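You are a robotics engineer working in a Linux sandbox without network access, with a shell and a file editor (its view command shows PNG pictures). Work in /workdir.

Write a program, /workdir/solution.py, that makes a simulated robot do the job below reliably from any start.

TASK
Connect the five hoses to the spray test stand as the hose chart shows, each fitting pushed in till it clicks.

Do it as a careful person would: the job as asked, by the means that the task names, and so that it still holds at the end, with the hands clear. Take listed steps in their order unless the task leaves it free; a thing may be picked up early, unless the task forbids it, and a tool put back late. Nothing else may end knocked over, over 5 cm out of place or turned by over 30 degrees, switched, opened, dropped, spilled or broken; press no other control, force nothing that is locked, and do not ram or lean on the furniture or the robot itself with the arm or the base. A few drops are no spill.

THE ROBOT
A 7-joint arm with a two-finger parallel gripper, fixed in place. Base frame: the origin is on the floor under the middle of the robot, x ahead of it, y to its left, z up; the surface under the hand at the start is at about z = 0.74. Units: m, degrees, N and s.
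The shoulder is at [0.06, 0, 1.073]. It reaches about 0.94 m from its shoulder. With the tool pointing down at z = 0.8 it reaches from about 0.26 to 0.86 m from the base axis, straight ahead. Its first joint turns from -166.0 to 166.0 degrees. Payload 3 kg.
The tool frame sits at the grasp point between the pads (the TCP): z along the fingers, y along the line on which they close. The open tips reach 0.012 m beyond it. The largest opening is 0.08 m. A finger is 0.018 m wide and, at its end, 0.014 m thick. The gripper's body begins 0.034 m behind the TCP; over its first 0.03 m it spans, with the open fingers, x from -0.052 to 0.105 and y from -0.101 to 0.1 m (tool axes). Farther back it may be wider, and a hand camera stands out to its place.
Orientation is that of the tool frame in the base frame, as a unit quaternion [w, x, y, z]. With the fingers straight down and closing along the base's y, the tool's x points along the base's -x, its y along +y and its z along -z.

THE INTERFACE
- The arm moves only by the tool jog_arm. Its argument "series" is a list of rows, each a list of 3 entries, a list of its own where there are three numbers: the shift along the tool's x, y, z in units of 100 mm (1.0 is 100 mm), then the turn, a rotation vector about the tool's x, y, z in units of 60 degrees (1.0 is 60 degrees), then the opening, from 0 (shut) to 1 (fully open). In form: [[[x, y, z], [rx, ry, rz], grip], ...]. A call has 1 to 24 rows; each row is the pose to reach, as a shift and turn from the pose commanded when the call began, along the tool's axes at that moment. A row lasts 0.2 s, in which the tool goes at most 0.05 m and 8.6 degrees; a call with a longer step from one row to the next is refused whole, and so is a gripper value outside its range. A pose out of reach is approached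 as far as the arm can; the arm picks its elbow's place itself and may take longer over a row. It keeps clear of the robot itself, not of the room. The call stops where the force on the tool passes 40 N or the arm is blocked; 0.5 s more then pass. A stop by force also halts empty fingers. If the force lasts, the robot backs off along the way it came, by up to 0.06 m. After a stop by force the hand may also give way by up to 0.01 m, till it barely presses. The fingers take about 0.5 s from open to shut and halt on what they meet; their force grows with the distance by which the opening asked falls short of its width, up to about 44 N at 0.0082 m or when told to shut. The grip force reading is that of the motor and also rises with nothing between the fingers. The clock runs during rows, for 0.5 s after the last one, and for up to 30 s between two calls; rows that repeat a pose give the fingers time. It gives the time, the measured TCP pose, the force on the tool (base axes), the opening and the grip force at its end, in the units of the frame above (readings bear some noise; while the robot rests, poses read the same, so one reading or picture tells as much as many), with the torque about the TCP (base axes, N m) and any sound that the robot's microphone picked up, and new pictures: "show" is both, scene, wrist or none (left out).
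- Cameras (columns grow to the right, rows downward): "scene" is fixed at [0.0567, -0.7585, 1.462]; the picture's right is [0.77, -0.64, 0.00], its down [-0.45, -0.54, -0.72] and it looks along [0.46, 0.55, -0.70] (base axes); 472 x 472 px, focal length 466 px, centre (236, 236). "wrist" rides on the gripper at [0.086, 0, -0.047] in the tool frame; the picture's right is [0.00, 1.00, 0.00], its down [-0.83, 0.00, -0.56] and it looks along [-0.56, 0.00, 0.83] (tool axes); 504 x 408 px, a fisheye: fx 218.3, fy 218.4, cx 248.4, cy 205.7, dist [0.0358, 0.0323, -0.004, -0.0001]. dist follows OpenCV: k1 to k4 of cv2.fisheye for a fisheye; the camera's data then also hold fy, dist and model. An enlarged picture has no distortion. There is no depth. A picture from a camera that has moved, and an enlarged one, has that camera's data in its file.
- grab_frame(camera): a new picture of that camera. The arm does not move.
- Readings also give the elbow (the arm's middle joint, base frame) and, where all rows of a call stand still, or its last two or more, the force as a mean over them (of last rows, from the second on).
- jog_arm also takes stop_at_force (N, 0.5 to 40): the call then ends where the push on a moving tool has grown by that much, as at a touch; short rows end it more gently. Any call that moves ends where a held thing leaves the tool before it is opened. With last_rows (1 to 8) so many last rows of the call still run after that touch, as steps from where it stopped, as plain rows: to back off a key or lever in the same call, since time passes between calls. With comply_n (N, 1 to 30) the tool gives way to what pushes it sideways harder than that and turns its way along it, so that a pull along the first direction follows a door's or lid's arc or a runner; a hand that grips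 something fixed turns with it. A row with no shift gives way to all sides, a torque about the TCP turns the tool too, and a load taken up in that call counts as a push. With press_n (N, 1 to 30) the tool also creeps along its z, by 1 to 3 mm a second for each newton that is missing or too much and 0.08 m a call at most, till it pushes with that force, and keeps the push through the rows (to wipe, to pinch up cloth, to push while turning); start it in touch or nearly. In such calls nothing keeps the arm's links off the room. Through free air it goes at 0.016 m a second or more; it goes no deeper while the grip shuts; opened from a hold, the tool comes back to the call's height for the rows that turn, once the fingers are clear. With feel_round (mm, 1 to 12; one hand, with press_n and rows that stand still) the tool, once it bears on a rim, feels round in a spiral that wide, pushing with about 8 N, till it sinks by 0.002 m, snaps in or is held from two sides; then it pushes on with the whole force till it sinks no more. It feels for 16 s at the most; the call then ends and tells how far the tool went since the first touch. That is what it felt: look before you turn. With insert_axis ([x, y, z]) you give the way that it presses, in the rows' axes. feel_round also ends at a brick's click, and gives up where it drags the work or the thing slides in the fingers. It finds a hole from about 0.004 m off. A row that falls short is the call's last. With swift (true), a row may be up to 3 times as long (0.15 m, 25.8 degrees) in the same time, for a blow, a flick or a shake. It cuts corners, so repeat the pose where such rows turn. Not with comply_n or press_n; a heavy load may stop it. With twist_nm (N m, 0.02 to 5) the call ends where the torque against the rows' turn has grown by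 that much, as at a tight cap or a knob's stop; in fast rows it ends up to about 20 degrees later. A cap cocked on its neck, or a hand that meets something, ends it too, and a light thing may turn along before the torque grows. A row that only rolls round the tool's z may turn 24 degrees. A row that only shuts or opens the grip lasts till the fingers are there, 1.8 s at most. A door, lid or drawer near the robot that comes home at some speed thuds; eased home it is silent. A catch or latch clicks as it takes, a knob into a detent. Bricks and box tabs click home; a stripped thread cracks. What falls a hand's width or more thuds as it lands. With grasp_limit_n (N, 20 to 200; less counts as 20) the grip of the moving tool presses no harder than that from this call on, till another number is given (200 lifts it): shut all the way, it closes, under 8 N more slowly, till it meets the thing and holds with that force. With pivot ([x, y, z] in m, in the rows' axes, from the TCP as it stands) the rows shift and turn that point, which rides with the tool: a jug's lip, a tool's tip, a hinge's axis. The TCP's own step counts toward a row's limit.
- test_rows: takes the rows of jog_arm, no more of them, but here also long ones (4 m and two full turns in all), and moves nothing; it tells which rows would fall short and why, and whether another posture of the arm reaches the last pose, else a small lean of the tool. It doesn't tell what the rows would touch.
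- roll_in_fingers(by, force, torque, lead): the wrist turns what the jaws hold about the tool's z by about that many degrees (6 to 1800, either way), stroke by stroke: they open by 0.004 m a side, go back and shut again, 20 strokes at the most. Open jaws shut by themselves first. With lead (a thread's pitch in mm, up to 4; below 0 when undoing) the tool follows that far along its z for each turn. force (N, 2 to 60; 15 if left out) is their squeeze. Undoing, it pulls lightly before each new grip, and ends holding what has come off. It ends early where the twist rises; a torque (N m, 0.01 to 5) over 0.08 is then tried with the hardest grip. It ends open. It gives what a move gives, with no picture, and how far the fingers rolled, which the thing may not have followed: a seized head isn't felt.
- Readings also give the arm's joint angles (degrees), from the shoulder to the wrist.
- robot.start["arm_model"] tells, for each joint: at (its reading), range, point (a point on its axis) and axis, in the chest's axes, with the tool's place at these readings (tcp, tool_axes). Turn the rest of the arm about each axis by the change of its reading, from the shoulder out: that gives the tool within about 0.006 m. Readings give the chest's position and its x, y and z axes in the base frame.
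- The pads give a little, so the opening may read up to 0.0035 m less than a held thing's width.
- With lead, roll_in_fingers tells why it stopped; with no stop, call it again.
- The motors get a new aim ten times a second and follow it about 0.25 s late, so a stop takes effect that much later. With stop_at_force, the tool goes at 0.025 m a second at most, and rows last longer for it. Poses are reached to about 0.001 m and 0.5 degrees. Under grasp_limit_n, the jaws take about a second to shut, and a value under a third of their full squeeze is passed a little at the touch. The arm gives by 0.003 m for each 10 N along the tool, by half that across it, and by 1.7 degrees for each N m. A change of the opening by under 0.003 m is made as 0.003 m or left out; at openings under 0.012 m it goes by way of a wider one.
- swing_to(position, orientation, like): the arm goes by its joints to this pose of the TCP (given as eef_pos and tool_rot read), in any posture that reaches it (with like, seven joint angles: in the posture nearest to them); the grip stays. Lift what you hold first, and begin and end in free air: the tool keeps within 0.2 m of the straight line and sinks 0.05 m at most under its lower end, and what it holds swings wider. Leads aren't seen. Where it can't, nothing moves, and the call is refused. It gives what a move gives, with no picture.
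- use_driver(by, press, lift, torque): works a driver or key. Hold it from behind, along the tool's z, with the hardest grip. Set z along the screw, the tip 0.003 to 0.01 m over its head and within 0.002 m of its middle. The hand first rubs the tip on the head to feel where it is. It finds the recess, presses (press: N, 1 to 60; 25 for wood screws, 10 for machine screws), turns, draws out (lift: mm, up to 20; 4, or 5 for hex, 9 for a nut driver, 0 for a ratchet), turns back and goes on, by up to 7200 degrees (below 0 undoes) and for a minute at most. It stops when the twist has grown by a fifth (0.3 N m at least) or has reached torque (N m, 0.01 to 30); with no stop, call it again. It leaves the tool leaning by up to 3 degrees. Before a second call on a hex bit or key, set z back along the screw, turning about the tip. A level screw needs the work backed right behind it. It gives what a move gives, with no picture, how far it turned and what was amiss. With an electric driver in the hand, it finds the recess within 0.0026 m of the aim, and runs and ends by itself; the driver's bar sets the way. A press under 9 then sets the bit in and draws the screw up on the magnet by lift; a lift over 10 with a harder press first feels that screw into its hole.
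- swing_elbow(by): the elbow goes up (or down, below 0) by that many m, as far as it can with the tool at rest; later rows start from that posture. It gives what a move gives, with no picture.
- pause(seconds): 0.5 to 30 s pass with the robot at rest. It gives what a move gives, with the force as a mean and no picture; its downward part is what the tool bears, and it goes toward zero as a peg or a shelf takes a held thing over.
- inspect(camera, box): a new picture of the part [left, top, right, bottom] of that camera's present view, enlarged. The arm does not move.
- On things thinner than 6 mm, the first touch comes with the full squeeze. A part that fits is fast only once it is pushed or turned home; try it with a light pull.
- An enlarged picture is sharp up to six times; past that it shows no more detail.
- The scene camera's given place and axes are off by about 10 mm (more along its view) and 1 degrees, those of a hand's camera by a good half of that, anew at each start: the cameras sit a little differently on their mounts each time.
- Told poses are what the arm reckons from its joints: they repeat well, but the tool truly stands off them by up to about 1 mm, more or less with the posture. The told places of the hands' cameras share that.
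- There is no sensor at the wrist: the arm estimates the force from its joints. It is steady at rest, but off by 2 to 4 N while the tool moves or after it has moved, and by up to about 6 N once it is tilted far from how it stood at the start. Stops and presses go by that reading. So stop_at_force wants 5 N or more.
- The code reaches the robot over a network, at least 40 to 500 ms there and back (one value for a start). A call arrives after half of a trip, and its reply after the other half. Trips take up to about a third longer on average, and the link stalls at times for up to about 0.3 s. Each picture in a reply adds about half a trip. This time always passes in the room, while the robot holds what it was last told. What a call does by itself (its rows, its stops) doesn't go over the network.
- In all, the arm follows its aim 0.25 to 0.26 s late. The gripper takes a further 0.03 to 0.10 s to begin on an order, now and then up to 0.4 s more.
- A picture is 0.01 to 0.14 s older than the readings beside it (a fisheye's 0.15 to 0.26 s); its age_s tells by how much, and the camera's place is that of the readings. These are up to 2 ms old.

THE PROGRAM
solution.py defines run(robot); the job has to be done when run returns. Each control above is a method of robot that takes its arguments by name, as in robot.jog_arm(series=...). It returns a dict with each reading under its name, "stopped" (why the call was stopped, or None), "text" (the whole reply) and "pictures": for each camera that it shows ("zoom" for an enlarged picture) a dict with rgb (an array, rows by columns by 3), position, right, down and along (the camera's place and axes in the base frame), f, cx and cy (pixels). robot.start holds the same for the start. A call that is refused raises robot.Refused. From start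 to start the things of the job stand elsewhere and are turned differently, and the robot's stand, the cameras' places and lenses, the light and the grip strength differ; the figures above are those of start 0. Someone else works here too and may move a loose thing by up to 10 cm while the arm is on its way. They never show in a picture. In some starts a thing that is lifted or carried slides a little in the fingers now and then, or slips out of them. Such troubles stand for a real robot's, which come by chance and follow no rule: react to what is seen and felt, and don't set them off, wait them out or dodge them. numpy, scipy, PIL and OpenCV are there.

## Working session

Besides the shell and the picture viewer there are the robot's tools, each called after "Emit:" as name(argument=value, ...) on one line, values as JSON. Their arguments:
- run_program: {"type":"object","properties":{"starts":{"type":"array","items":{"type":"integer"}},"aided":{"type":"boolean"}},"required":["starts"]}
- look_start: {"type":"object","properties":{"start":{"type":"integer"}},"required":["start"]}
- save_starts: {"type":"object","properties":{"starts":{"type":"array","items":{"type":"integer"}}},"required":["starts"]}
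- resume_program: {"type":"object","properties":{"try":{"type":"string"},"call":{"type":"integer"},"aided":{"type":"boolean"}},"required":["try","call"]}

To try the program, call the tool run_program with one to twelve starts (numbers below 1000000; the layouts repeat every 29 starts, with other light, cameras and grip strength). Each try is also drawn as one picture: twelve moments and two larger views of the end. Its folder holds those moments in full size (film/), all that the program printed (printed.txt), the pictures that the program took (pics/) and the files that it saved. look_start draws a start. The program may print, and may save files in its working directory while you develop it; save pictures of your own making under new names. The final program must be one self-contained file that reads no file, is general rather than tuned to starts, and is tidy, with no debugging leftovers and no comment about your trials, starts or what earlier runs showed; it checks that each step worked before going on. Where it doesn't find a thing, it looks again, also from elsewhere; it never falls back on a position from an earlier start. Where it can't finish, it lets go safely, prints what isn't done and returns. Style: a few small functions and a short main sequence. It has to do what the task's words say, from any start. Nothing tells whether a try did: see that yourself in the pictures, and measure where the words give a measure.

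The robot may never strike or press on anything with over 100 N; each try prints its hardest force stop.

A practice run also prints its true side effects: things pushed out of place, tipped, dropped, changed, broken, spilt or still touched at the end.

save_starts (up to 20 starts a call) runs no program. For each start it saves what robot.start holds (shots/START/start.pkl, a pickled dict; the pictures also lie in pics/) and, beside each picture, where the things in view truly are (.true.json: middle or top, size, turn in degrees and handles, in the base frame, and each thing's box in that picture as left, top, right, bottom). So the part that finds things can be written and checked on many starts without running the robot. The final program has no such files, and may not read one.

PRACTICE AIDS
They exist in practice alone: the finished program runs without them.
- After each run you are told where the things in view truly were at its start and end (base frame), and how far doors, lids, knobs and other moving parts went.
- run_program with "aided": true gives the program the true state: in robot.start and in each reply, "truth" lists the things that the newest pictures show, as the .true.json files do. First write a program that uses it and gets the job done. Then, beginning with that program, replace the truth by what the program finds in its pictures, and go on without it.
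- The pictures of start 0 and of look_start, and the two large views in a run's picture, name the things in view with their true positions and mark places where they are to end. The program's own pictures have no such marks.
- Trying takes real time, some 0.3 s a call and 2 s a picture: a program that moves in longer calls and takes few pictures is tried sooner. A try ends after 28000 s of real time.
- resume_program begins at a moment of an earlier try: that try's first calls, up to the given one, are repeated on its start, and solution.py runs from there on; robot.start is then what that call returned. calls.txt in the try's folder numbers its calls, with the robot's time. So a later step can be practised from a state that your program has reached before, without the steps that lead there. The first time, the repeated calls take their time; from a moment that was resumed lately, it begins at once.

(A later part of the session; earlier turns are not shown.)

Emit:
resume_program(try="035_start153", call=48)

```text
start 153: the program ran to its end; ended at 100 s after 8 calls; force stops 0; side effects: none; picture: runs/037_start153/film.png
truly, at the start (base frame, m): green hose middle [0.213, 0.596, 0.747]; green hose fitting middle [0.098, 0.656, 0.748], turned -25.0 degrees; green hose fitting middle [0.314, 0.515, 0.748], turned -6.0 degrees; blue hose middle [0.202, 0.604, 0.745]; blue hose fitting middle [-0.003, 0.563, 0.748], turned -80.0 degrees; blue hose fitting middle [0.404, 0.661, 0.748], turned 73.0 degrees; red hose middle [0.502, 0.535, 0.744]; red hose fitting middle [0.388, 0.412, 0.748], turned 136.0 degrees; red hose fitting middle [0.648, 0.613, 0.748], turned -76.0 degrees; yellow hose middle [0.267, 0.633, 0.743]; yellow hose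 fitting middle [0.033, 0.622, 0.748], turned -81.0 degrees; yellow hose fitting middle [0.501, 0.659, 0.748], turned -78.0 degrees; yellow hose middle [0.335, 0.432, 0.743]; yellow hose fitting middle [0.099, 0.442, 0.748], turned -87.0 degrees; yellow hose fitting middle [0.57, 0.423, 0.748], turned -87.0 degrees
truly, at the end (base frame, m): green hose middle [0.038, 0.568, 0.752]; green hose fitting middle [0.116, 0.67, 0.748], turned -53.0 degrees; green hose fitting middle [-0.013, 0.449, 0.748], turned 166.0 degrees; blue hose middle [0.191, 0.606, 0.746]; blue hose fitting middle [-0.015, 0.564, 0.748], turned 98.0 degrees; blue hose fitting middle [0.394, 0.66, 0.749], turned -6.0 degrees; red hose middle [0.502, 0.535, 0.744]; red hose fitting middle [0.388, 0.412, 0.748], turned 136.0 degrees; red hose fitting middle [0.648, 0.613, 0.748], turned -76.0 degrees; yellow hose middle [0.267, 0.633, 0.743]; yellow hose fitting middle [0.033, 0.622, 0.748], turned 89.0 degrees; yellow hose fitting middle [0.501, 0.659, 0.748], turned -87.0 degrees; yellow hose middle [0.335, 0.432, 0.743]; yellow hose fitting middle [0.099, 0.442, 0.748], turned -87.0 degrees; yellow hose fitting middle [0.57, 0.423, 0.748], turned -87.0 degrees
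P(-133.9,-270.5,212.6|-136,0,0) [84.2, 13.3, -13.0, 120.2, 4.2, 47.2, 115.8] 0.0046
P(-150.6,-58.4,170.2|-115,0,0) [112.8, 11.3, -19.3, 131.1, 5.9, 38.2, 114.8] 0.0396
P(-101.6,-250.1,440.8|0,-24,0) [84.0, 28.8, -11.2, 60.0, -1.8, 115.7, -17.4] 0.0396
```

```bash
cd /workdir; cat src/*.py > solution.py; cp src/*.py keep/src_v07/; cp solution.py keep/solution_v07.py; awk 'length>120' solution.py; grep -n "open(\|pickle\|truth\|import os" solution.py; md5sum solution.py
```

```text
bc01184d6a2c0de0da81c7a4eae1bceb  solution.py
```

Emit:
run_program(starts=[203,204,205,206,207,208,209,210,211,212])

```text
start 203: the program ran to its end; ended at 851 s after 467 calls; force stops 0; side effects: none; picture: runs/038_start203/film.png
truly, at the start (base frame, m): green hose middle [0.536, -0.166, 0.744]; green hose fitting middle [0.548, -0.036, 0.748], turned -130.0 degrees; green hose fitting middle [0.523, -0.296, 0.748], turned -170.0 degrees; blue hose middle [0.481, -0.276, 0.743]; blue hose fitting middle [0.504, -0.067, 0.748], turned -179.0 degrees; blue hose fitting middle [0.459, -0.485, 0.748], turned -177.0 degrees; red hose middle [0.506, -0.309, 0.743]; red hose fitting middle [0.527, -0.14, 0.748], turned -9.0 degrees; red hose fitting middle [0.494, -0.479, 0.748], turned -176.0 degrees; yellow hose middle [0.38, -0.226, 0.745]; yellow hose fitting middle [0.414, 0.005, 0.748], turned 176.0 degrees; yellow hose fitting middle [0.304, -0.444, 0.748], turned -118.0 degrees; yellow hose middle [0.328, -0.301, 0.743]; yellow hose fitting middle [0.283, -0.07, 0.748], turned -163.0 degrees; yellow hose fitting middle [0.357, -0.532, 0.748], turned -161.0 degrees
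truly, at the end (base frame, m): green hose middle [0.501, -0.053, 0.767]; green hose fitting middle [0.57, -0.1, 0.776], turned -1.0 degrees; green hose fitting middle [0.57, -0.01, 0.776], turned 85.0 degrees; blue hose middle [0.478, -0.276, 0.76]; blue hose fitting middle [0.57, -0.4, 0.776], turned -89.0 degrees; blue hose fitting middle [0.57, -0.15, 0.776], turned 90.0 degrees; red hose middle [0.489, -0.359, 0.763]; red hose fitting middle [0.57, -0.45, 0.776], turned -82.0 degrees; red hose fitting middle [0.57, -0.27, 0.776], turned 89.0 degrees; yellow hose middle [0.459, -0.433, 0.754]; yellow hose fitting middle [0.57, -0.32, 0.776], turned -88.0 degrees; yellow hose fitting middle [0.569, -0.55, 0.776], turned -166.0 degrees; yellow hose middle [0.472, -0.068, 0.756]; yellow hose fitting middle [0.57, 0.08, 0.776], turned -91.0 degrees; yellow hose fitting middle [0.57, -0.22, 0.776], turned 76.0 degrees
All five hoses are connected.

start 204: the program ran to its end; ended at 835 s after 487 calls; force stops 0; side effects: none; picture: runs/038_start204/film.png
truly, at the start (base frame, m): green hose middle [0.581, 0.068, 0.744]; green hose fitting middle [0.61, 0.195, 0.748], turned -147.0 degrees; green hose fitting middle [0.552, -0.059, 0.748], turned -173.0 degrees; blue hose middle [0.553, -0.279, 0.743]; blue hose fitting middle [0.596, -0.073, 0.748], turned 180.0 degrees; blue hose fitting middle [0.507, -0.484, 0.748], turned 179.0 degrees; red hose middle [0.575, -0.453, 0.746]; red hose fitting middle [0.517, -0.293, 0.749], turned -61.0 degrees; red hose fitting middle [0.609, -0.62, 0.748], turned -155.0 degrees; yellow hose middle [0.417, -0.163, 0.743]; yellow hose fitting middle [0.372, 0.067, 0.748], turned -166.0 degrees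; yellow hose fitting middle [0.447, -0.396, 0.748], turned -163.0 degrees; yellow hose middle [0.438, -0.239, 0.745]; yellow hose fitting middle [0.54, -0.034, 0.748], turned 134.0 degrees; yellow hose fitting middle [0.405, -0.469, 0.748], turned 3.0 degrees
truly, at the end (base frame, m): green hose middle [0.551, -0.003, 0.767]; green hose fitting middle [0.62, -0.05, 0.776], turned -89.0 degrees; green hose fitting middle [0.62, 0.04, 0.776], turned 89.0 degrees; blue hose middle [0.529, -0.225, 0.759]; blue hose fitting middle [0.62, -0.35, 0.776], turned -90.0 degrees; blue hose fitting middle [0.62, -0.1, 0.776], turned -92.0 degrees; red hose middle [0.54, -0.308, 0.763]; red hose fitting middle [0.62, -0.4, 0.776], turned -88.0 degrees; red hose fitting middle [0.62, -0.22, 0.776], turned 91.0 degrees; yellow hose middle [0.509, -0.383, 0.754]; yellow hose fitting middle [0.62, -0.27, 0.776], turned -88.0 degrees; yellow hose fitting middle [0.62, -0.5, 0.776], turned 103.0 degrees; yellow hose middle [0.522, -0.019, 0.756]; yellow hose fitting middle [0.62, 0.13, 0.777], turned -94.0 degrees; yellow hose fitting middle [0.62, -0.17, 0.776], turned -90.0 degrees
All five hoses are connected.

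start 205: the program ran to its end; ended at 773 s after 454 calls; force stops 0; side effects: none; picture: runs/038_start205/film.png
truly, at the start (base frame, m): green hose middle [0.519, 0.019, 0.744]; green hose fitting middle [0.515, 0.15, 0.748], turned -141.0 degrees; green hose fitting middle [0.523, -0.111, 0.748], turned -140.0 degrees; blue hose middle [0.497, -0.123, 0.745]; blue hose fitting middle [0.455, 0.083, 0.748], turned -164.0 degrees; blue hose fitting middle [0.543, -0.328, 0.753], turned -17.0 degrees; red hose middle [0.53, -0.413, 0.743]; red hose fitting middle [0.568, -0.25, 0.748], turned -127.0 degrees; red hose fitting middle [0.525, -0.583, 0.748], turned -166.0 degrees; yellow hose middle [0.413, -0.235, 0.743]; yellow hose fitting middle [0.366, -0.011, 0.748], turned -147.0 degrees; yellow hose fitting middle [0.396, -0.468, 0.748], turned 177.0 degrees; yellow hose middle [0.344, -0.28, 0.743]; yellow hose fitting middle [0.358, -0.045, 0.748], turned -176.0 degrees; yellow hose fitting middle [0.329, -0.515, 0.748], turned 177.0 degrees
truly, at the end (base frame, m): green hose middle [0.501, -0.052, 0.767]; green hose fitting middle [0.57, -0.1, 0.776], turned -14.0 degrees; green hose fitting middle [0.57, -0.01, 0.776], turned 88.0 degrees; blue hose middle [0.478, -0.275, 0.76]; blue hose fitting middle [0.57, -0.4, 0.776], turned 39.0 degrees; blue hose fitting middle [0.57, -0.15, 0.776], turned 91.0 degrees; red hose middle [0.489, -0.358, 0.763]; red hose fitting middle [0.569, -0.45, 0.776], turned 7.0 degrees; red hose fitting middle [0.57, -0.27, 0.776], turned 91.0 degrees; yellow hose middle [0.459, -0.433, 0.754]; yellow hose fitting middle [0.57, -0.32, 0.776], turned -87.0 degrees; yellow hose fitting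 middle [0.57, -0.55, 0.776], turned 158.0 degrees; yellow hose middle [0.472, -0.068, 0.757]; yellow hose fitting middle [0.57, 0.08, 0.776], turned -93.0 degrees; yellow hose fitting middle [0.57, -0.22, 0.776], turned -69.0 degrees
All five hoses are connected.

start 206: the program ran to its end; ended at 766 s after 467 calls; force stops 0; side effects: none; picture: runs/038_start206/film.png
truly, at the start (base frame, m): green hose middle [0.459, -0.059, 0.744]; green hose fitting middle [0.447, 0.07, 0.748], turned -140.0 degrees; green hose fitting middle [0.472, -0.189, 0.748], turned -136.0 degrees; blue hose middle [0.445, -0.264, 0.743]; blue hose fitting middle [0.428, -0.054, 0.748], turned -166.0 degrees; blue hose fitting middle [0.463, -0.474, 0.748], turned -168.0 degrees; red hose middle [0.487, -0.464, 0.743]; red hose fitting middle [0.48, -0.293, 0.748], turned 158.0 degrees; red hose fitting middle [0.493, -0.634, 0.748], turned -162.0 degrees; yellow hose middle [0.416, -0.124, 0.746]; yellow hose fitting middle [0.397, 0.108, 0.748], turned -174.0 degrees; yellow hose fitting middle [0.486, -0.347, 0.753], turned -105.0 degrees; yellow hose middle [0.376, -0.353, 0.743]; yellow hose fitting middle [0.314, -0.126, 0.748], turned -158.0 degrees; yellow hose fitting middle [0.438, -0.58, 0.748], turned -155.0 degrees
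truly, at the end (base frame, m): green hose middle [0.501, -0.053, 0.768]; green hose fitting middle [0.57, -0.1, 0.776], turned -96.0 degrees; green hose fitting middle [0.57, -0.01, 0.776], turned 85.0 degrees; blue hose middle [0.478, -0.276, 0.759]; blue hose fitting middle [0.57, -0.15, 0.776], turned -89.0 degrees; blue hose fitting middle [0.57, -0.4, 0.776], turned 151.0 degrees; red hose middle [0.49, -0.358, 0.763]; red hose fitting middle [0.57, -0.27, 0.776], turned -90.0 degrees; red hose fitting middle [0.57, -0.45, 0.776], turned -80.0 degrees; yellow hose middle [0.459, -0.433, 0.755]; yellow hose fitting middle [0.57, -0.32, 0.776], turned -90.0 degrees; yellow hose fitting middle [0.57, -0.55, 0.776], turned -93.0 degrees; yellow hose middle [0.472, -0.069, 0.756]; yellow hose fitting middle [0.569, 0.08, 0.776], turned -92.0 degrees; yellow hose fitting middle [0.57, -0.22, 0.776], turned -41.0 degrees
All five hoses are connected.

start 207: the program ran to its end; ended at 754 s after 445 calls; force stops 0; side effects: none; picture: runs/038_start207/film.png
truly, at the start (base frame, m): green hose middle [0.475, -0.079, 0.746]; green hose fitting middle [0.411, 0.035, 0.748], turned -63.0 degrees; green hose fitting middle [0.539, -0.192, 0.748], turned 87.0 degrees; blue hose middle [0.494, -0.27, 0.745]; blue hose fitting middle [0.562, -0.074, 0.748], turned -122.0 degrees; blue hose fitting middle [0.459, -0.477, 0.748], turned 178.0 degrees; red hose middle [0.511, -0.499, 0.743]; red hose fitting middle [0.522, -0.329, 0.748], turned -170.0 degrees; red hose fitting middle [0.5, -0.669, 0.748], turned -168.0 degrees; yellow hose middle [0.456, -0.095, 0.743]; yellow hose fitting middle [0.501, 0.136, 0.748], turned 178.0 degrees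; yellow hose fitting middle [0.425, -0.328, 0.748], turned 179.0 degrees; yellow hose middle [0.32, -0.224, 0.743]; yellow hose fitting middle [0.31, 0.012, 0.748], turned -172.0 degrees; yellow hose fitting middle [0.33, -0.459, 0.748], turned -172.0 degrees
truly, at the end (base frame, m): green hose middle [0.501, -0.053, 0.768]; green hose fitting middle [0.57, -0.1, 0.776], turned 153.0 degrees; green hose fitting middle [0.57, -0.01, 0.776], turned 91.0 degrees; blue hose middle [0.478, -0.276, 0.759]; blue hose fitting middle [0.57, -0.4, 0.776], turned -147.0 degrees; blue hose fitting middle [0.57, -0.15, 0.776], turned 90.0 degrees; red hose middle [0.489, -0.358, 0.763]; red hose fitting middle [0.57, -0.27, 0.776], turned -90.0 degrees; red hose fitting middle [0.57, -0.45, 0.776], turned -96.0 degrees; yellow hose middle [0.459, -0.433, 0.755]; yellow hose fitting middle [0.57, -0.32, 0.776], turned -88.0 degrees; yellow hose fitting middle [0.57, -0.55, 0.776], turned 158.0 degrees; yellow hose middle [0.472, -0.068, 0.756]; yellow hose fitting middle [0.57, 0.08, 0.776], turned -93.0 degrees; yellow hose fitting middle [0.57, -0.22, 0.776], turned -94.0 degrees
All five hoses are connected.

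start 208: the program ran to its end; ended at 777 s after 490 calls; force stops 0; side effects: none; picture: runs/038_start208/film.png
truly, at the start (base frame, m): green hose middle [0.489, -0.044, 0.744]; green hose fitting middle [0.49, 0.087, 0.748], turned -138.0 degrees; green hose fitting middle [0.488, -0.174, 0.748], turned -140.0 degrees; blue hose middle [0.51, -0.274, 0.743]; blue hose fitting middle [0.501, -0.064, 0.748], turned -165.0 degrees; blue hose fitting middle [0.518, -0.484, 0.748], turned -167.0 degrees; red hose middle [0.558, -0.554, 0.743]; red hose fitting middle [0.529, -0.386, 0.748], turned -157.0 degrees; red hose fitting middle [0.574, -0.724, 0.748], turned -162.0 degrees; yellow hose middle [0.421, -0.288, 0.743]; yellow hose fitting middle [0.438, -0.053, 0.748], turned -179.0 degrees; yellow hose fitting middle [0.404, -0.523, 0.748], turned -178.0 degrees; yellow hose middle [0.361, -0.343, 0.743]; yellow hose fitting middle [0.379, -0.108, 0.748], turned -179.0 degrees; yellow hose fitting middle [0.343, -0.577, 0.748], turned -179.0 degrees
truly, at the end (base frame, m): green hose middle [0.501, -0.103, 0.767]; green hose fitting middle [0.57, -0.06, 0.776], turned -96.0 degrees; green hose fitting middle [0.57, -0.15, 0.776], turned 93.0 degrees; blue hose middle [0.478, -0.327, 0.762]; blue hose fitting middle [0.57, -0.45, 0.776], turned 90.0 degrees; blue hose fitting middle [0.57, -0.2, 0.776], turned 89.0 degrees; red hose middle [0.489, -0.409, 0.763]; red hose fitting middle [0.569, -0.32, 0.776], turned -91.0 degrees; red hose fitting middle [0.57, -0.5, 0.776], turned -97.0 degrees; yellow hose middle [0.459, -0.483, 0.755]; yellow hose fitting middle [0.57, -0.37, 0.776], turned -89.0 degrees; yellow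 hose fitting middle [0.57, -0.6, 0.776], turned -158.0 degrees; yellow hose middle [0.472, -0.118, 0.757]; yellow hose fitting middle [0.57, 0.03, 0.776], turned -100.0 degrees; yellow hose fitting middle [0.57, -0.27, 0.776], turned 27.0 degrees
All five hoses are connected.

start 209: the program ran to its end; ended at 865 s after 497 calls; force stops 0; side effects: none; picture: runs/038_start209/film.png
truly, at the start (base frame, m): green hose middle [-0.008, 0.664, 0.744]; green hose fitting middle [-0.137, 0.685, 0.748], turned -66.0 degrees; green hose fitting middle [0.121, 0.644, 0.748], turned -67.0 degrees; blue hose middle [0.228, 0.583, 0.743]; blue hose fitting middle [0.019, 0.604, 0.748], turned -86.0 degrees; blue hose fitting middle [0.438, 0.561, 0.748], turned -87.0 degrees; red hose middle [0.416, 0.68, 0.743]; red hose fitting middle [0.246, 0.667, 0.748], turned -72.0 degrees; red hose fitting middle [0.586, 0.692, 0.748], turned -70.0 degrees; yellow hose middle [0.053, 0.573, 0.743]; yellow hose fitting middle [-0.182, 0.589, 0.748], turned -89.0 degrees; yellow hose fitting middle [0.288, 0.557, 0.748], turned -88.0 degrees; yellow hose middle [0.215, 0.513, 0.743]; yellow hose fitting middle [-0.02, 0.532, 0.748], turned -89.0 degrees; yellow hose fitting middle [0.45, 0.494, 0.748], turned -89.0 degrees
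truly, at the end (base frame, m): green hose middle [0.003, 0.65, 0.768]; green hose fitting middle [-0.04, 0.72, 0.776], turned 0.0 degrees; green hose fitting middle [0.05, 0.72, 0.776], turned 0.0 degrees; blue hose middle [0.225, 0.628, 0.76]; blue hose fitting middle [0.1, 0.72, 0.776], turned -1.0 degrees; blue hose fitting middle [0.35, 0.721, 0.776], turned -38.0 degrees; red hose middle [0.308, 0.64, 0.763]; red hose fitting middle [0.4, 0.72, 0.776], turned -12.0 degrees; red hose fitting middle [0.22, 0.721, 0.776], turned -179.0 degrees; yellow hose middle [0.383, 0.609, 0.755]; yellow hose fitting middle [0.27, 0.721, 0.776], turned 3.0 degrees; yellow hose fitting middle [0.5, 0.719, 0.776], turned -149.0 degrees; yellow hose middle [0.02, 0.623, 0.757]; yellow hose fitting middle [-0.13, 0.72, 0.776], turned -129.0 degrees; yellow hose fitting middle [0.17, 0.72, 0.776], turned 176.0 degrees
Setback: a pose is out of reach
All five hoses are connected.

start 210: the program ran to its end; ended at 729 s after 456 calls; force stops 0; side effects: none; picture: runs/038_start210/film.png
truly, at the start (base frame, m): green hose middle [0.475, -0.045, 0.749]; green hose fitting middle [0.543, 0.064, 0.748], turned -118.0 degrees; green hose fitting middle [0.377, -0.128, 0.749], turned -157.0 degrees; blue hose middle [0.502, -0.175, 0.743]; blue hose fitting middle [0.503, 0.035, 0.748], turned -168.0 degrees; blue hose fitting middle [0.5, -0.385, 0.748], turned -170.0 degrees; red hose middle [0.411, -0.398, 0.743]; red hose fitting middle [0.375, -0.232, 0.748], turned -145.0 degrees; red hose fitting middle [0.45, -0.564, 0.748], turned -144.0 degrees; yellow hose middle [0.406, -0.106, 0.745]; yellow hose fitting middle [0.42, 0.129, 0.748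], turned 179.0 degrees; yellow hose fitting middle [0.368, -0.336, 0.749], turned -82.0 degrees; yellow hose middle [0.317, -0.267, 0.743]; yellow hose fitting middle [0.323, -0.031, 0.748], turned -176.0 degrees; yellow hose fitting middle [0.311, -0.502, 0.748], turned -176.0 degrees
truly, at the end (base frame, m): green hose middle [0.5, -0.053, 0.768]; green hose fitting middle [0.57, -0.01, 0.776], turned -94.0 degrees; green hose fitting middle [0.57, -0.1, 0.776], turned -61.0 degrees; blue hose middle [0.477, -0.276, 0.759]; blue hose fitting middle [0.57, -0.15, 0.776], turned -90.0 degrees; blue hose fitting middle [0.57, -0.4, 0.776], turned -91.0 degrees; red hose middle [0.49, -0.359, 0.762]; red hose fitting middle [0.57, -0.45, 0.776], turned 74.0 degrees; red hose fitting middle [0.57, -0.27, 0.776], turned 90.0 degrees; yellow hose middle [0.459, -0.433, 0.755]; yellow hose fitting middle [0.57, -0.32, 0.776], turned -88.0 degrees; yellow hose fitting middle [0.57, -0.55, 0.776], turned 99.0 degrees; yellow hose middle [0.472, -0.069, 0.757]; yellow hose fitting middle [0.57, 0.08, 0.776], turned -101.0 degrees; yellow hose fitting middle [0.57, -0.22, 0.776], turned -87.0 degrees
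Setback: a pose is out of reach
All five hoses are connected.

start 211: the program ran to its end; ended at 721 s after 460 calls; force stops 0; side effects: none; picture: runs/038_start211/film.png
truly, at the start (base frame, m): green hose middle [0.213, 0.596, 0.747]; green hose fitting middle [0.098, 0.656, 0.748], turned -25.0 degrees; green hose fitting middle [0.314, 0.515, 0.748], turned -6.0 degrees; blue hose middle [0.202, 0.604, 0.745]; blue hose fitting middle [-0.003, 0.563, 0.748], turned -80.0 degrees; blue hose fitting middle [0.404, 0.661, 0.748], turned 73.0 degrees; red hose middle [0.502, 0.535, 0.744]; red hose fitting middle [0.388, 0.412, 0.748], turned 136.0 degrees; red hose fitting middle [0.648, 0.613, 0.748], turned -76.0 degrees; yellow hose middle [0.267, 0.633, 0.743]; yellow hose fitting middle [0.033, 0.622, 0.748], turned -81.0 degrees; yellow hose fitting middle [0.501, 0.659, 0.748], turned -78.0 degrees; yellow hose middle [0.335, 0.432, 0.743]; yellow hose fitting middle [0.099, 0.442, 0.748], turned -87.0 degrees; yellow hose fitting middle [0.57, 0.423, 0.748], turned -87.0 degrees
truly, at the end (base frame, m): green hose middle [0.103, 0.601, 0.768]; green hose fitting middle [0.15, 0.67, 0.776], turned 87.0 degrees; green hose fitting middle [0.06, 0.67, 0.776], turned 175.0 degrees; blue hose middle [0.326, 0.577, 0.76]; blue hose fitting middle [0.45, 0.67, 0.776], turned -173.0 degrees; blue hose fitting middle [0.2, 0.67, 0.776], turned -177.0 degrees; red hose middle [0.411, 0.591, 0.768]; red hose fitting middle [0.5, 0.67, 0.776], turned -42.0 degrees; red hose fitting middle [0.32, 0.67, 0.776], turned 0.0 degrees; yellow hose middle [0.484, 0.56, 0.755]; yellow hose fitting middle [0.6, 0.67, 0.776], turned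 0.0 degrees; yellow hose fitting middle [0.37, 0.67, 0.776], turned 0.0 degrees; yellow hose middle [0.119, 0.572, 0.757]; yellow hose fitting middle [-0.03, 0.67, 0.776], turned -6.0 degrees; yellow hose fitting middle [0.27, 0.67, 0.776], turned -128.0 degrees
All five hoses are connected.

start 212: the program ran to its end; ended at 908 s after 487 calls; force stops 0; side effects: none; picture: runs/038_start212/film.png
truly, at the start (base frame, m): green hose middle [0.517, 0.041, 0.744]; green hose fitting middle [0.528, 0.171, 0.748], turned -152.0 degrees; green hose fitting middle [0.505, -0.089, 0.748], turned -153.0 degrees; blue hose middle [0.413, -0.235, 0.745]; blue hose fitting middle [0.419, -0.029, 0.748], turned -30.0 degrees; blue hose fitting middle [0.449, -0.441, 0.748], turned -173.0 degrees; red hose middle [0.473, -0.405, 0.743]; red hose fitting middle [0.493, -0.236, 0.748], turned -173.0 degrees; red hose fitting middle [0.452, -0.575, 0.748], turned -171.0 degrees; yellow hose middle [0.434, -0.182, 0.743]; yellow hose fitting middle [0.46, 0.048, 0.748], turned -168.0 degrees; yellow hose fitting middle [0.407, -0.412, 0.748], turned -166.0 degrees; yellow hose middle [0.366, -0.328, 0.743]; yellow hose fitting middle [0.319, -0.097, 0.748], turned -163.0 degrees; yellow hose fitting middle [0.413, -0.559, 0.748], turned -163.0 degrees
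truly, at the end (base frame, m): green hose middle [0.501, -0.003, 0.768]; green hose fitting middle [0.57, -0.05, 0.776], turned -2.0 degrees; green hose fitting middle [0.57, 0.04, 0.776], turned 85.0 degrees; blue hose middle [0.478, -0.225, 0.76]; blue hose fitting middle [0.57, -0.1, 0.776], turned -88.0 degrees; blue hose fitting middle [0.57, -0.35, 0.776], turned -178.0 degrees; red hose middle [0.489, -0.309, 0.762]; red hose fitting middle [0.57, -0.4, 0.776], turned 10.0 degrees; red hose fitting middle [0.569, -0.22, 0.776], turned 89.0 degrees; yellow hose middle [0.459, -0.383, 0.754]; yellow hose fitting middle [0.57, -0.27, 0.776], turned -88.0 degrees; yellow hose fitting middle [0.57, -0.5, 0.776], turned -103.0 degrees; yellow hose middle [0.472, -0.018, 0.756]; yellow hose fitting middle [0.57, 0.13, 0.776], turned -92.0 degrees; yellow hose fitting middle [0.57, -0.17, 0.776], turned 143.0 degrees
All five hoses are connected.
```

View /workdir/runs/038_start209/film.png

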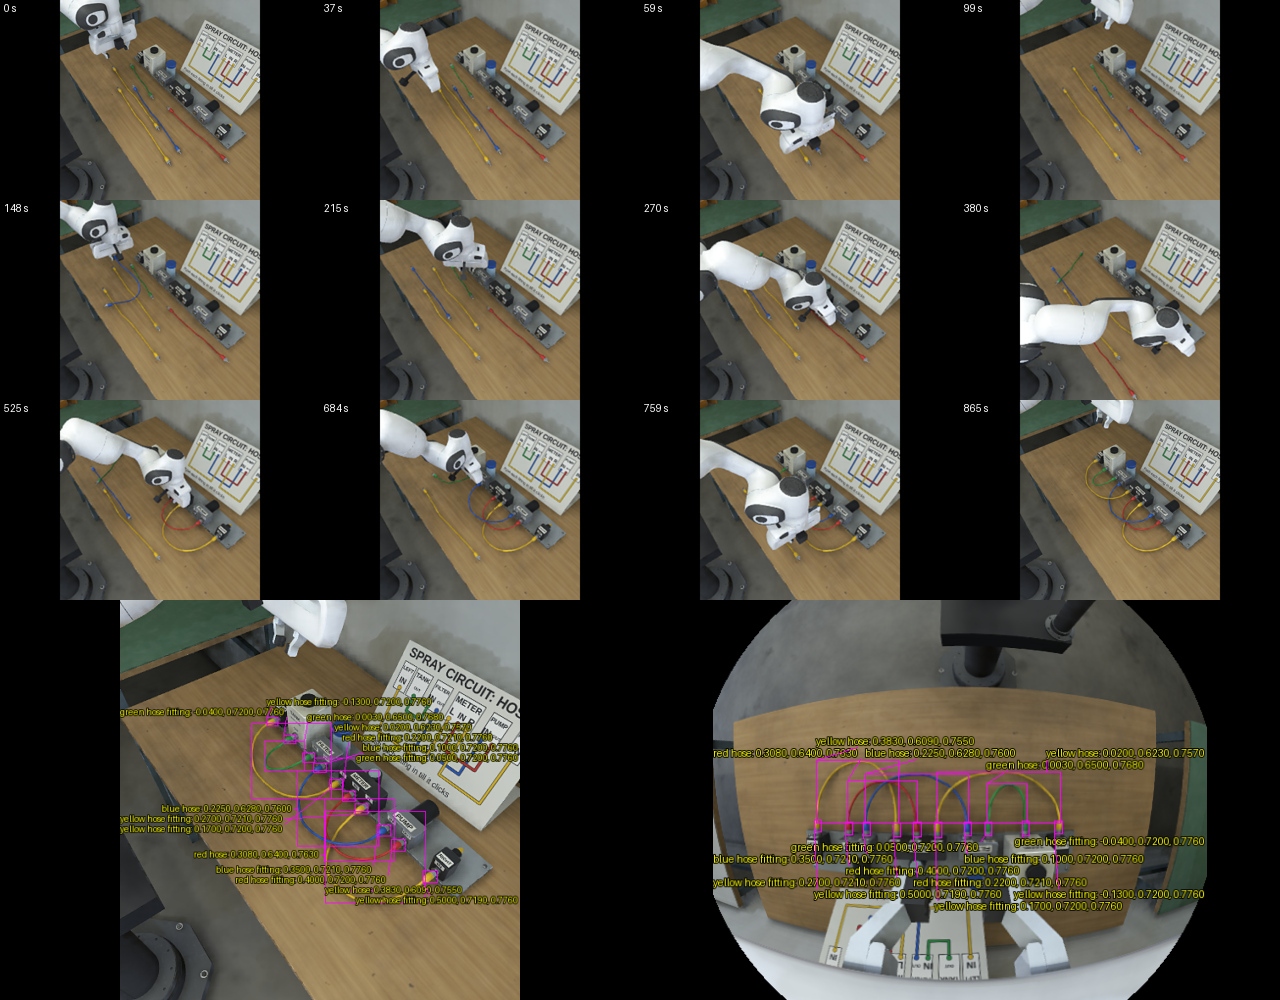

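Emit:
run_program(starts=[213,214,215,216,217,218,219,220,221])

```text
start 213: the program ran to its end; ended at 955 s after 472 calls; force stops 0; side effects: none; picture: runs/039_start213/film.png
truly, at the start (base frame, m): green hose middle [0.5, -0.225, 0.746]; green hose fitting middle [0.549, -0.106, 0.748], turned -177.0 degrees; green hose fitting middle [0.419, -0.324, 0.748], turned -141.0 degrees; blue hose middle [0.503, -0.274, 0.743]; blue hose fitting middle [0.452, -0.07, 0.748], turned -164.0 degrees; blue hose fitting middle [0.554, -0.479, 0.748], turned -161.0 degrees; red hose middle [0.501, -0.585, 0.743]; red hose fitting middle [0.47, -0.417, 0.748], turned -156.0 degrees; red hose fitting middle [0.53, -0.753, 0.748], turned -154.0 degrees; yellow hose middle [0.389, -0.337, 0.743]; yellow hose fitting middle [0.362, -0.103, 0.748], turned -173.0 degrees; yellow hose fitting middle [0.414, -0.571, 0.748], turned -175.0 degrees; yellow hose middle [0.363, -0.448, 0.743]; yellow hose fitting middle [0.324, -0.216, 0.748], turned -160.0 degrees; yellow hose fitting middle [0.382, -0.682, 0.748], turned -170.0 degrees
truly, at the end (base frame, m): green hose middle [0.501, -0.203, 0.766]; green hose fitting middle [0.57, -0.25, 0.776], turned -35.0 degrees; green hose fitting middle [0.57, -0.16, 0.776], turned 89.0 degrees; blue hose middle [0.478, -0.426, 0.758]; blue hose fitting middle [0.57, -0.55, 0.776], turned 22.0 degrees; blue hose fitting middle [0.57, -0.3, 0.776], turned 95.0 degrees; red hose middle [0.49, -0.509, 0.762]; red hose fitting middle [0.57, -0.42, 0.776], turned -90.0 degrees; red hose fitting middle [0.57, -0.6, 0.776], turned -103.0 degrees; yellow hose middle [0.46, -0.584, 0.754]; yellow hose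 fitting middle [0.57, -0.47, 0.776], turned 88.0 degrees; yellow hose fitting middle [0.57, -0.7, 0.776], turned 92.0 degrees; yellow hose middle [0.472, -0.219, 0.756]; yellow hose fitting middle [0.57, -0.37, 0.776], turned 170.0 degrees; yellow hose fitting middle [0.57, -0.07, 0.776], turned 91.0 degrees
All five hoses are connected.

start 214: the program ran to its end; ended at 896 s after 552 calls; force stops 0; side effects: none; picture: runs/039_start214/film.png
truly, at the start (base frame, m): green hose middle [0.592, -0.084, 0.744]; green hose fitting middle [0.582, 0.046, 0.748], turned -120.0 degrees; green hose fitting middle [0.601, -0.214, 0.748], turned -108.0 degrees; blue hose middle [0.584, -0.268, 0.745]; blue hose fitting middle [0.55, -0.061, 0.748], turned -155.0 degrees; blue hose fitting middle [0.596, -0.477, 0.748], turned -86.0 degrees; red hose middle [0.568, -0.499, 0.743]; red hose fitting middle [0.61, -0.335, 0.748], turned 170.0 degrees; red hose fitting middle [0.54, -0.668, 0.748], turned -172.0 degrees; yellow hose middle [0.504, -0.294, 0.745]; yellow hose fitting middle [0.456, -0.067, 0.748], turned -178.0 degrees; yellow hose fitting middle [0.588, -0.514, 0.749], turned 1.0 degrees; yellow hose middle [0.454, -0.385, 0.743]; yellow hose fitting middle [0.429, -0.15, 0.748], turned -167.0 degrees; yellow hose fitting middle [0.48, -0.619, 0.748], turned -162.0 degrees
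truly, at the end (base frame, m): green hose middle [0.551, -0.052, 0.767]; green hose fitting middle [0.62, -0.01, 0.776], turned -83.0 degrees; green hose fitting middle [0.62, -0.1, 0.776], turned 69.0 degrees; blue hose middle [0.528, -0.276, 0.759]; blue hose fitting middle [0.62, -0.4, 0.776], turned 8.0 degrees; blue hose fitting middle [0.62, -0.15, 0.776], turned 90.0 degrees; red hose middle [0.54, -0.359, 0.763]; red hose fitting middle [0.62, -0.45, 0.776], turned -89.0 degrees; red hose fitting middle [0.62, -0.27, 0.776], turned -90.0 degrees; yellow hose middle [0.509, -0.434, 0.754]; yellow hose fitting middle [0.62, -0.55, 0.776], turned 29.0 degrees; yellow hose fitting middle [0.62, -0.32, 0.776], turned 92.0 degrees; yellow hose middle [0.523, -0.068, 0.757]; yellow hose fitting middle [0.62, 0.08, 0.776], turned -100.0 degrees; yellow hose fitting middle [0.62, -0.22, 0.776], turned 27.0 degrees
Setback: the fitting did not click
All five hoses are connected.

start 215: the program ran to its end; ended at 731 s after 462 calls; force stops 0; side effects: none; picture: runs/039_start215/film.png
truly, at the start (base frame, m): green hose middle [0.508, -0.157, 0.744]; green hose fitting middle [0.512, -0.027, 0.748], turned -149.0 degrees; green hose fitting middle [0.504, -0.287, 0.748], turned -150.0 degrees; blue hose middle [0.483, -0.372, 0.743]; blue hose fitting middle [0.436, -0.167, 0.748], turned -158.0 degrees; blue hose fitting middle [0.531, -0.577, 0.748], turned -159.0 degrees; red hose middle [0.486, -0.525, 0.746]; red hose fitting middle [0.53, -0.361, 0.748], turned -111.0 degrees; red hose fitting middle [0.461, -0.694, 0.748], turned -169.0 degrees; yellow hose middle [0.411, -0.337, 0.743]; yellow hose fitting middle [0.398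, -0.102, 0.748], turned -172.0 degrees; yellow hose fitting middle [0.424, -0.572, 0.748], turned -171.0 degrees; yellow hose middle [0.331, -0.306, 0.743]; yellow hose fitting middle [0.325, -0.071, 0.748], turned -173.0 degrees; yellow hose fitting middle [0.338, -0.542, 0.748], turned -173.0 degrees
truly, at the end (base frame, m): green hose middle [0.501, -0.153, 0.767]; green hose fitting middle [0.57, -0.2, 0.776], turned -79.0 degrees; green hose fitting middle [0.57, -0.11, 0.776], turned 89.0 degrees; blue hose middle [0.477, -0.376, 0.76]; blue hose fitting middle [0.57, -0.5, 0.776], turned -149.0 degrees; blue hose fitting middle [0.57, -0.25, 0.776], turned 86.0 degrees; red hose middle [0.489, -0.459, 0.763]; red hose fitting middle [0.57, -0.37, 0.776], turned -90.0 degrees; red hose fitting middle [0.57, -0.55, 0.776], turned -92.0 degrees; yellow hose middle [0.459, -0.534, 0.755]; yellow hose fitting middle [0.57, -0.42, 0.776], turned 79.0 degrees; yellow hose fitting middle [0.57, -0.65, 0.776], turned 91.0 degrees; yellow hose middle [0.473, -0.169, 0.757]; yellow hose fitting middle [0.57, -0.02, 0.776], turned -92.0 degrees; yellow hose fitting middle [0.57, -0.32, 0.776], turned 113.0 degrees
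All five hoses are connected.

start 216: the program ran to its end; ended at 862 s after 534 calls; force stops 0; side effects: none; picture: runs/039_start216/film.png
truly, at the start (base frame, m): green hose middle [0.588, -0.089, 0.744]; green hose fitting middle [0.585, 0.042, 0.748], turned -131.0 degrees; green hose fitting middle [0.591, -0.219, 0.748], turned -117.0 degrees; blue hose middle [0.566, -0.278, 0.743]; blue hose fitting middle [0.553, -0.068, 0.748], turned -167.0 degrees; blue hose fitting middle [0.579, -0.488, 0.748], turned -168.0 degrees; red hose middle [0.558, -0.476, 0.743]; red hose fitting middle [0.535, -0.307, 0.748], turned -158.0 degrees; red hose fitting middle [0.581, -0.645, 0.748], turned -157.0 degrees; yellow hose middle [0.49, -0.078, 0.743]; yellow hose fitting middle [0.534, 0.153, 0.748], turned 176.0 degrees; yellow hose fitting middle [0.45, -0.31, 0.748], turned 179.0 degrees; yellow hose middle [0.502, -0.219, 0.745]; yellow hose fitting middle [0.448, 0.007, 0.748], turned -64.0 degrees; yellow hose fitting middle [0.517, -0.453, 0.748], turned -174.0 degrees
truly, at the end (base frame, m): green hose middle [0.551, -0.053, 0.768]; green hose fitting middle [0.62, -0.1, 0.776], turned -88.0 degrees; green hose fitting middle [0.62, -0.01, 0.776], turned 86.0 degrees; blue hose middle [0.528, -0.276, 0.76]; blue hose fitting middle [0.62, -0.15, 0.776], turned -89.0 degrees; blue hose fitting middle [0.62, -0.4, 0.776], turned 63.0 degrees; red hose middle [0.539, -0.361, 0.767]; red hose fitting middle [0.62, -0.27, 0.776], turned -90.0 degrees; red hose fitting middle [0.62, -0.45, 0.776], turned -90.0 degrees; yellow hose middle [0.509, -0.433, 0.755]; yellow hose fitting middle [0.62, -0.32, 0.776], turned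 -90.0 degrees; yellow hose fitting middle [0.62, -0.55, 0.776], turned -172.0 degrees; yellow hose middle [0.522, -0.068, 0.756]; yellow hose fitting middle [0.62, -0.22, 0.776], turned 3.0 degrees; yellow hose fitting middle [0.62, 0.08, 0.777], turned 71.0 degrees
All five hoses are connected.

start 217: the program ran to its end; ended at 872 s after 470 calls; force stops 0; side effects: none; picture: runs/039_start217/film.png
truly, at the start (base frame, m): green hose middle [0.508, -0.116, 0.744]; green hose fitting middle [0.471, 0.009, 0.748], turned -130.0 degrees; green hose fitting middle [0.545, -0.241, 0.748], turned -131.0 degrees; blue hose middle [0.478, -0.282, 0.743]; blue hose fitting middle [0.428, -0.078, 0.748], turned -157.0 degrees; blue hose fitting middle [0.527, -0.487, 0.748], turned -158.0 degrees; red hose middle [0.452, -0.479, 0.743]; red hose fitting middle [0.467, -0.31, 0.748], turned -171.0 degrees; red hose fitting middle [0.437, -0.649, 0.748], turned -169.0 degrees; yellow hose middle [0.386, -0.221, 0.743]; yellow hose fitting middle [0.359, 0.013, 0.748], turned -168.0 degrees; yellow hose fitting middle [0.412, -0.455, 0.748], turned -168.0 degrees; yellow hose middle [0.331, -0.369, 0.743]; yellow hose fitting middle [0.283, -0.138, 0.748], turned -163.0 degrees; yellow hose fitting middle [0.379, -0.599, 0.748], turned -162.0 degrees
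truly, at the end (base frame, m): green hose middle [0.501, -0.103, 0.768]; green hose fitting middle [0.57, -0.15, 0.776], turned -41.0 degrees; green hose fitting middle [0.57, -0.06, 0.776], turned 84.0 degrees; blue hose middle [0.478, -0.326, 0.759]; blue hose fitting middle [0.57, -0.45, 0.776], turned -39.0 degrees; blue hose fitting middle [0.57, -0.2, 0.776], turned 92.0 degrees; red hose middle [0.49, -0.408, 0.762]; red hose fitting middle [0.57, -0.32, 0.776], turned -90.0 degrees; red hose fitting middle [0.57, -0.5, 0.776], turned -168.0 degrees; yellow hose middle [0.459, -0.483, 0.754]; yellow hose fitting middle [0.57, -0.37, 0.776], turned -89.0 degrees; yellow hose fitting middle [0.57, -0.6, 0.776], turned 135.0 degrees; yellow hose middle [0.472, -0.118, 0.757]; yellow hose fitting middle [0.57, 0.03, 0.777], turned -103.0 degrees; yellow hose fitting middle [0.57, -0.27, 0.776], turned 170.0 degrees
All five hoses are connected.

start 218: the program ran to its end; ended at 766 s after 476 calls; force stops 0; side effects: none; picture: runs/039_start218/film.png
truly, at the start (base frame, m): green hose middle [0.524, -0.058, 0.744]; green hose fitting middle [0.506, 0.072, 0.748], turned -131.0 degrees; green hose fitting middle [0.542, -0.187, 0.748], turned -124.0 degrees; blue hose middle [0.598, -0.133, 0.743]; blue hose fitting middle [0.607, 0.077, 0.748], turned -173.0 degrees; blue hose fitting middle [0.588, -0.344, 0.748], turned -174.0 degrees; red hose middle [0.563, -0.432, 0.743]; red hose fitting middle [0.52, -0.267, 0.748], turned -154.0 degrees; red hose fitting middle [0.606, -0.597, 0.748], turned -151.0 degrees; yellow hose middle [0.43, -0.172, 0.745]; yellow hose fitting middle [0.365, 0.052, 0.748], turned -161.0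 degrees; yellow hose fitting middle [0.546, -0.372, 0.754], turned -6.0 degrees; yellow hose middle [0.472, -0.251, 0.743]; yellow hose fitting middle [0.483, -0.016, 0.748], turned -176.0 degrees; yellow hose fitting middle [0.459, -0.486, 0.748], turned -174.0 degrees
truly, at the end (base frame, m): green hose middle [0.55, -0.053, 0.767]; green hose fitting middle [0.62, -0.01, 0.776], turned -90.0 degrees; green hose fitting middle [0.62, -0.1, 0.776], turned -71.0 degrees; blue hose middle [0.528, -0.276, 0.759]; blue hose fitting middle [0.62, -0.4, 0.776], turned -89.0 degrees; blue hose fitting middle [0.62, -0.15, 0.776], turned 90.0 degrees; red hose middle [0.54, -0.358, 0.763]; red hose fitting middle [0.62, -0.45, 0.776], turned 59.0 degrees; red hose fitting middle [0.62, -0.27, 0.776], turned 89.0 degrees; yellow hose middle [0.522, -0.068, 0.756]; yellow hose fitting middle [0.62, -0.22, 0.776], turned -138.0 degrees; yellow hose fitting middle [0.62, 0.08, 0.776], turned 85.0 degrees; yellow hose middle [0.509, -0.434, 0.754]; yellow hose fitting middle [0.62, -0.32, 0.776], turned -91.0 degrees; yellow hose fitting middle [0.62, -0.55, 0.776], turned 136.0 degrees
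All five hoses are connected.

start 219: the program ran to its end; ended at 890 s after 526 calls; force stops 0; side effects: none; picture: runs/039_start219/film.png
truly, at the start (base frame, m): green hose middle [0.491, -0.093, 0.744]; green hose fitting middle [0.517, 0.035, 0.748], turned -158.0 degrees; green hose fitting middle [0.466, -0.221, 0.748], turned -159.0 degrees; blue hose middle [0.532, -0.405, 0.743]; blue hose fitting middle [0.535, -0.194, 0.748], turned -171.0 degrees; blue hose fitting middle [0.53, -0.615, 0.748], turned -172.0 degrees; red hose middle [0.487, -0.496, 0.743]; red hose fitting middle [0.478, -0.326, 0.748], turned -163.0 degrees; red hose fitting middle [0.495, -0.667, 0.748], turned -161.0 degrees; yellow hose middle [0.507, -0.3, 0.743]; yellow hose fitting middle [0.508, -0.064, 0.748], turned -175.0 degrees; yellow hose fitting middle [0.507, -0.535, 0.748], turned -174.0 degrees; yellow hose middle [0.397, -0.289, 0.743]; yellow hose fitting middle [0.449, -0.059, 0.748], turned 173.0 degrees; yellow hose fitting middle [0.346, -0.519, 0.748], turned 173.0 degrees
truly, at the end (base frame, m): green hose middle [0.501, -0.153, 0.767]; green hose fitting middle [0.57, -0.11, 0.776], turned -91.0 degrees; green hose fitting middle [0.57, -0.2, 0.776], turned -66.0 degrees; blue hose middle [0.478, -0.376, 0.759]; blue hose fitting middle [0.57, -0.25, 0.776], turned -89.0 degrees; blue hose fitting middle [0.57, -0.5, 0.776], turned 179.0 degrees; red hose middle [0.49, -0.458, 0.762]; red hose fitting middle [0.57, -0.55, 0.776], turned -30.0 degrees; red hose fitting middle [0.57, -0.37, 0.776], turned 91.0 degrees; yellow hose middle [0.46, -0.533, 0.754]; yellow hose fitting middle [0.57, -0.42, 0.776], turned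 -69.0 degrees; yellow hose fitting middle [0.57, -0.65, 0.776], turned 93.0 degrees; yellow hose middle [0.472, -0.168, 0.756]; yellow hose fitting middle [0.57, -0.32, 0.776], turned -153.0 degrees; yellow hose fitting middle [0.57, -0.02, 0.776], turned 93.0 degrees
All five hoses are connected.

start 220: the program ran to its end; ended at 852 s after 439 calls; force stops 0; side effects: none; picture: runs/039_start220/film.png
truly, at the start (base frame, m): green hose middle [0.005, 0.575, 0.744]; green hose fitting middle [-0.12, 0.611, 0.748], turned 79.0 degrees; green hose fitting middle [0.123, 0.522, 0.748], turned -121.0 degrees; blue hose middle [0.284, 0.599, 0.743]; blue hose fitting middle [0.078, 0.642, 0.748], turned -94.0 degrees; blue hose fitting middle [0.49, 0.556, 0.748], turned -94.0 degrees; red hose middle [0.464, 0.613, 0.746]; red hose fitting middle [0.309, 0.546, 0.748], turned 35.0 degrees; red hose fitting middle [0.63, 0.648, 0.748], turned -60.0 degrees; yellow hose middle [0.136, 0.48, 0.743]; yellow hose fitting middle [-0.099, 0.464, 0.748], turned -81.0 degrees; yellow hose fitting middle [0.371, 0.496, 0.748], turned -80.0 degrees; yellow hose middle [0.314, 0.421, 0.743]; yellow hose fitting middle [0.079, 0.406, 0.748], turned -81.0 degrees; yellow hose fitting middle [0.549, 0.436, 0.748], turned -80.0 degrees
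truly, at the end (base frame, m): green hose middle [0.053, 0.601, 0.766]; green hose fitting middle [0.1, 0.67, 0.776], turned 38.0 degrees; green hose fitting middle [0.01, 0.67, 0.776], turned 177.0 degrees; blue hose middle [0.276, 0.578, 0.759]; blue hose fitting middle [0.15, 0.67, 0.776], turned 3.0 degrees; blue hose fitting middle [0.4, 0.67, 0.776], turned -87.0 degrees; red hose middle [0.359, 0.589, 0.762]; red hose fitting middle [0.45, 0.67, 0.776], turned 109.0 degrees; red hose fitting middle [0.27, 0.67, 0.776], turned 179.0 degrees; yellow hose middle [0.433, 0.559, 0.754]; yellow hose fitting middle [0.32, 0.67, 0.776], turned 2.0 degrees; yellow hose fitting middle [0.55, 0.67, 0.776], turned -84.0 degrees; yellow hose middle [0.069, 0.572, 0.756]; yellow hose fitting middle [-0.08, 0.67, 0.776], turned -4.0 degrees; yellow hose fitting middle [0.22, 0.67, 0.776], turned -95.0 degrees
All five hoses are connected.

start 221: the program ran to its end; ended at 863 s after 544 calls; force stops 0; side effects: none; picture: runs/039_start221/film.png
truly, at the start (base frame, m): green hose middle [0.547, -0.09, 0.744]; green hose fitting middle [0.557, 0.04, 0.748], turned -151.0 degrees; green hose fitting middle [0.538, -0.22, 0.748], turned -152.0 degrees; blue hose middle [0.434, -0.271, 0.743]; blue hose fitting middle [0.431, -0.06, 0.748], turned -170.0 degrees; blue hose fitting middle [0.438, -0.481, 0.748], turned -170.0 degrees; red hose middle [0.454, -0.417, 0.743]; red hose fitting middle [0.473, -0.248, 0.748], turned -172.0 degrees; red hose fitting middle [0.435, -0.586, 0.748], turned -171.0 degrees; yellow hose middle [0.399, -0.133, 0.743]; yellow hose fitting middle [0.382, 0.102, 0.748], turned -170.0 degrees; yellow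 hose fitting middle [0.417, -0.368, 0.748], turned -170.0 degrees; yellow hose middle [0.34, -0.208, 0.743]; yellow hose fitting middle [0.303, 0.024, 0.748], turned -166.0 degrees; yellow hose fitting middle [0.377, -0.441, 0.748], turned -165.0 degrees
truly, at the end (base frame, m): green hose middle [0.501, -0.053, 0.767]; green hose fitting middle [0.57, -0.01, 0.776], turned -89.0 degrees; green hose fitting middle [0.57, -0.1, 0.776], turned 124.0 degrees; blue hose middle [0.478, -0.276, 0.759]; blue hose fitting middle [0.57, -0.4, 0.776], turned 92.0 degrees; blue hose fitting middle [0.57, -0.15, 0.776], turned 92.0 degrees; red hose middle [0.489, -0.359, 0.762]; red hose fitting middle [0.57, -0.27, 0.776], turned -90.0 degrees; red hose fitting middle [0.57, -0.45, 0.776], turned 124.0 degrees; yellow hose middle [0.459, -0.433, 0.754]; yellow hose fitting middle [0.57, -0.32, 0.776], turned -88.0 degrees; yellow hose fitting middle [0.57, -0.55, 0.776], turned -152.0 degrees; yellow hose middle [0.472, -0.069, 0.756]; yellow hose fitting middle [0.57, 0.08, 0.776], turned -95.0 degrees; yellow hose fitting middle [0.57, -0.22, 0.776], turned 107.0 degrees
Setback: the fitting did not click
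All five hoses are connected.
```

```bash
cd /workdir; md5sum solution.py keep/solution_v07.py; ls -d runs/03[89]* runs/04* 2>/dev/null | tr '\n' ' '
```

```text
bc01184d6a2c0de0da81c7a4eae1bceb  solution.py
bc01184d6a2c0de0da81c7a4eae1bceb  keep/solution_v07.py
runs/038_start203 runs/038_start204 runs/038_start205 runs/038_start206 runs/038_start207 runs/038_start208 runs/038_start209 runs/038_start210 runs/038_start211 runs/038_start212 runs/039_start213 runs/039_start214 runs/039_start215 runs/039_start216 runs/039_start217 runs/039_start218 runs/039_start219 runs/039_start220 runs/039_start221 
```

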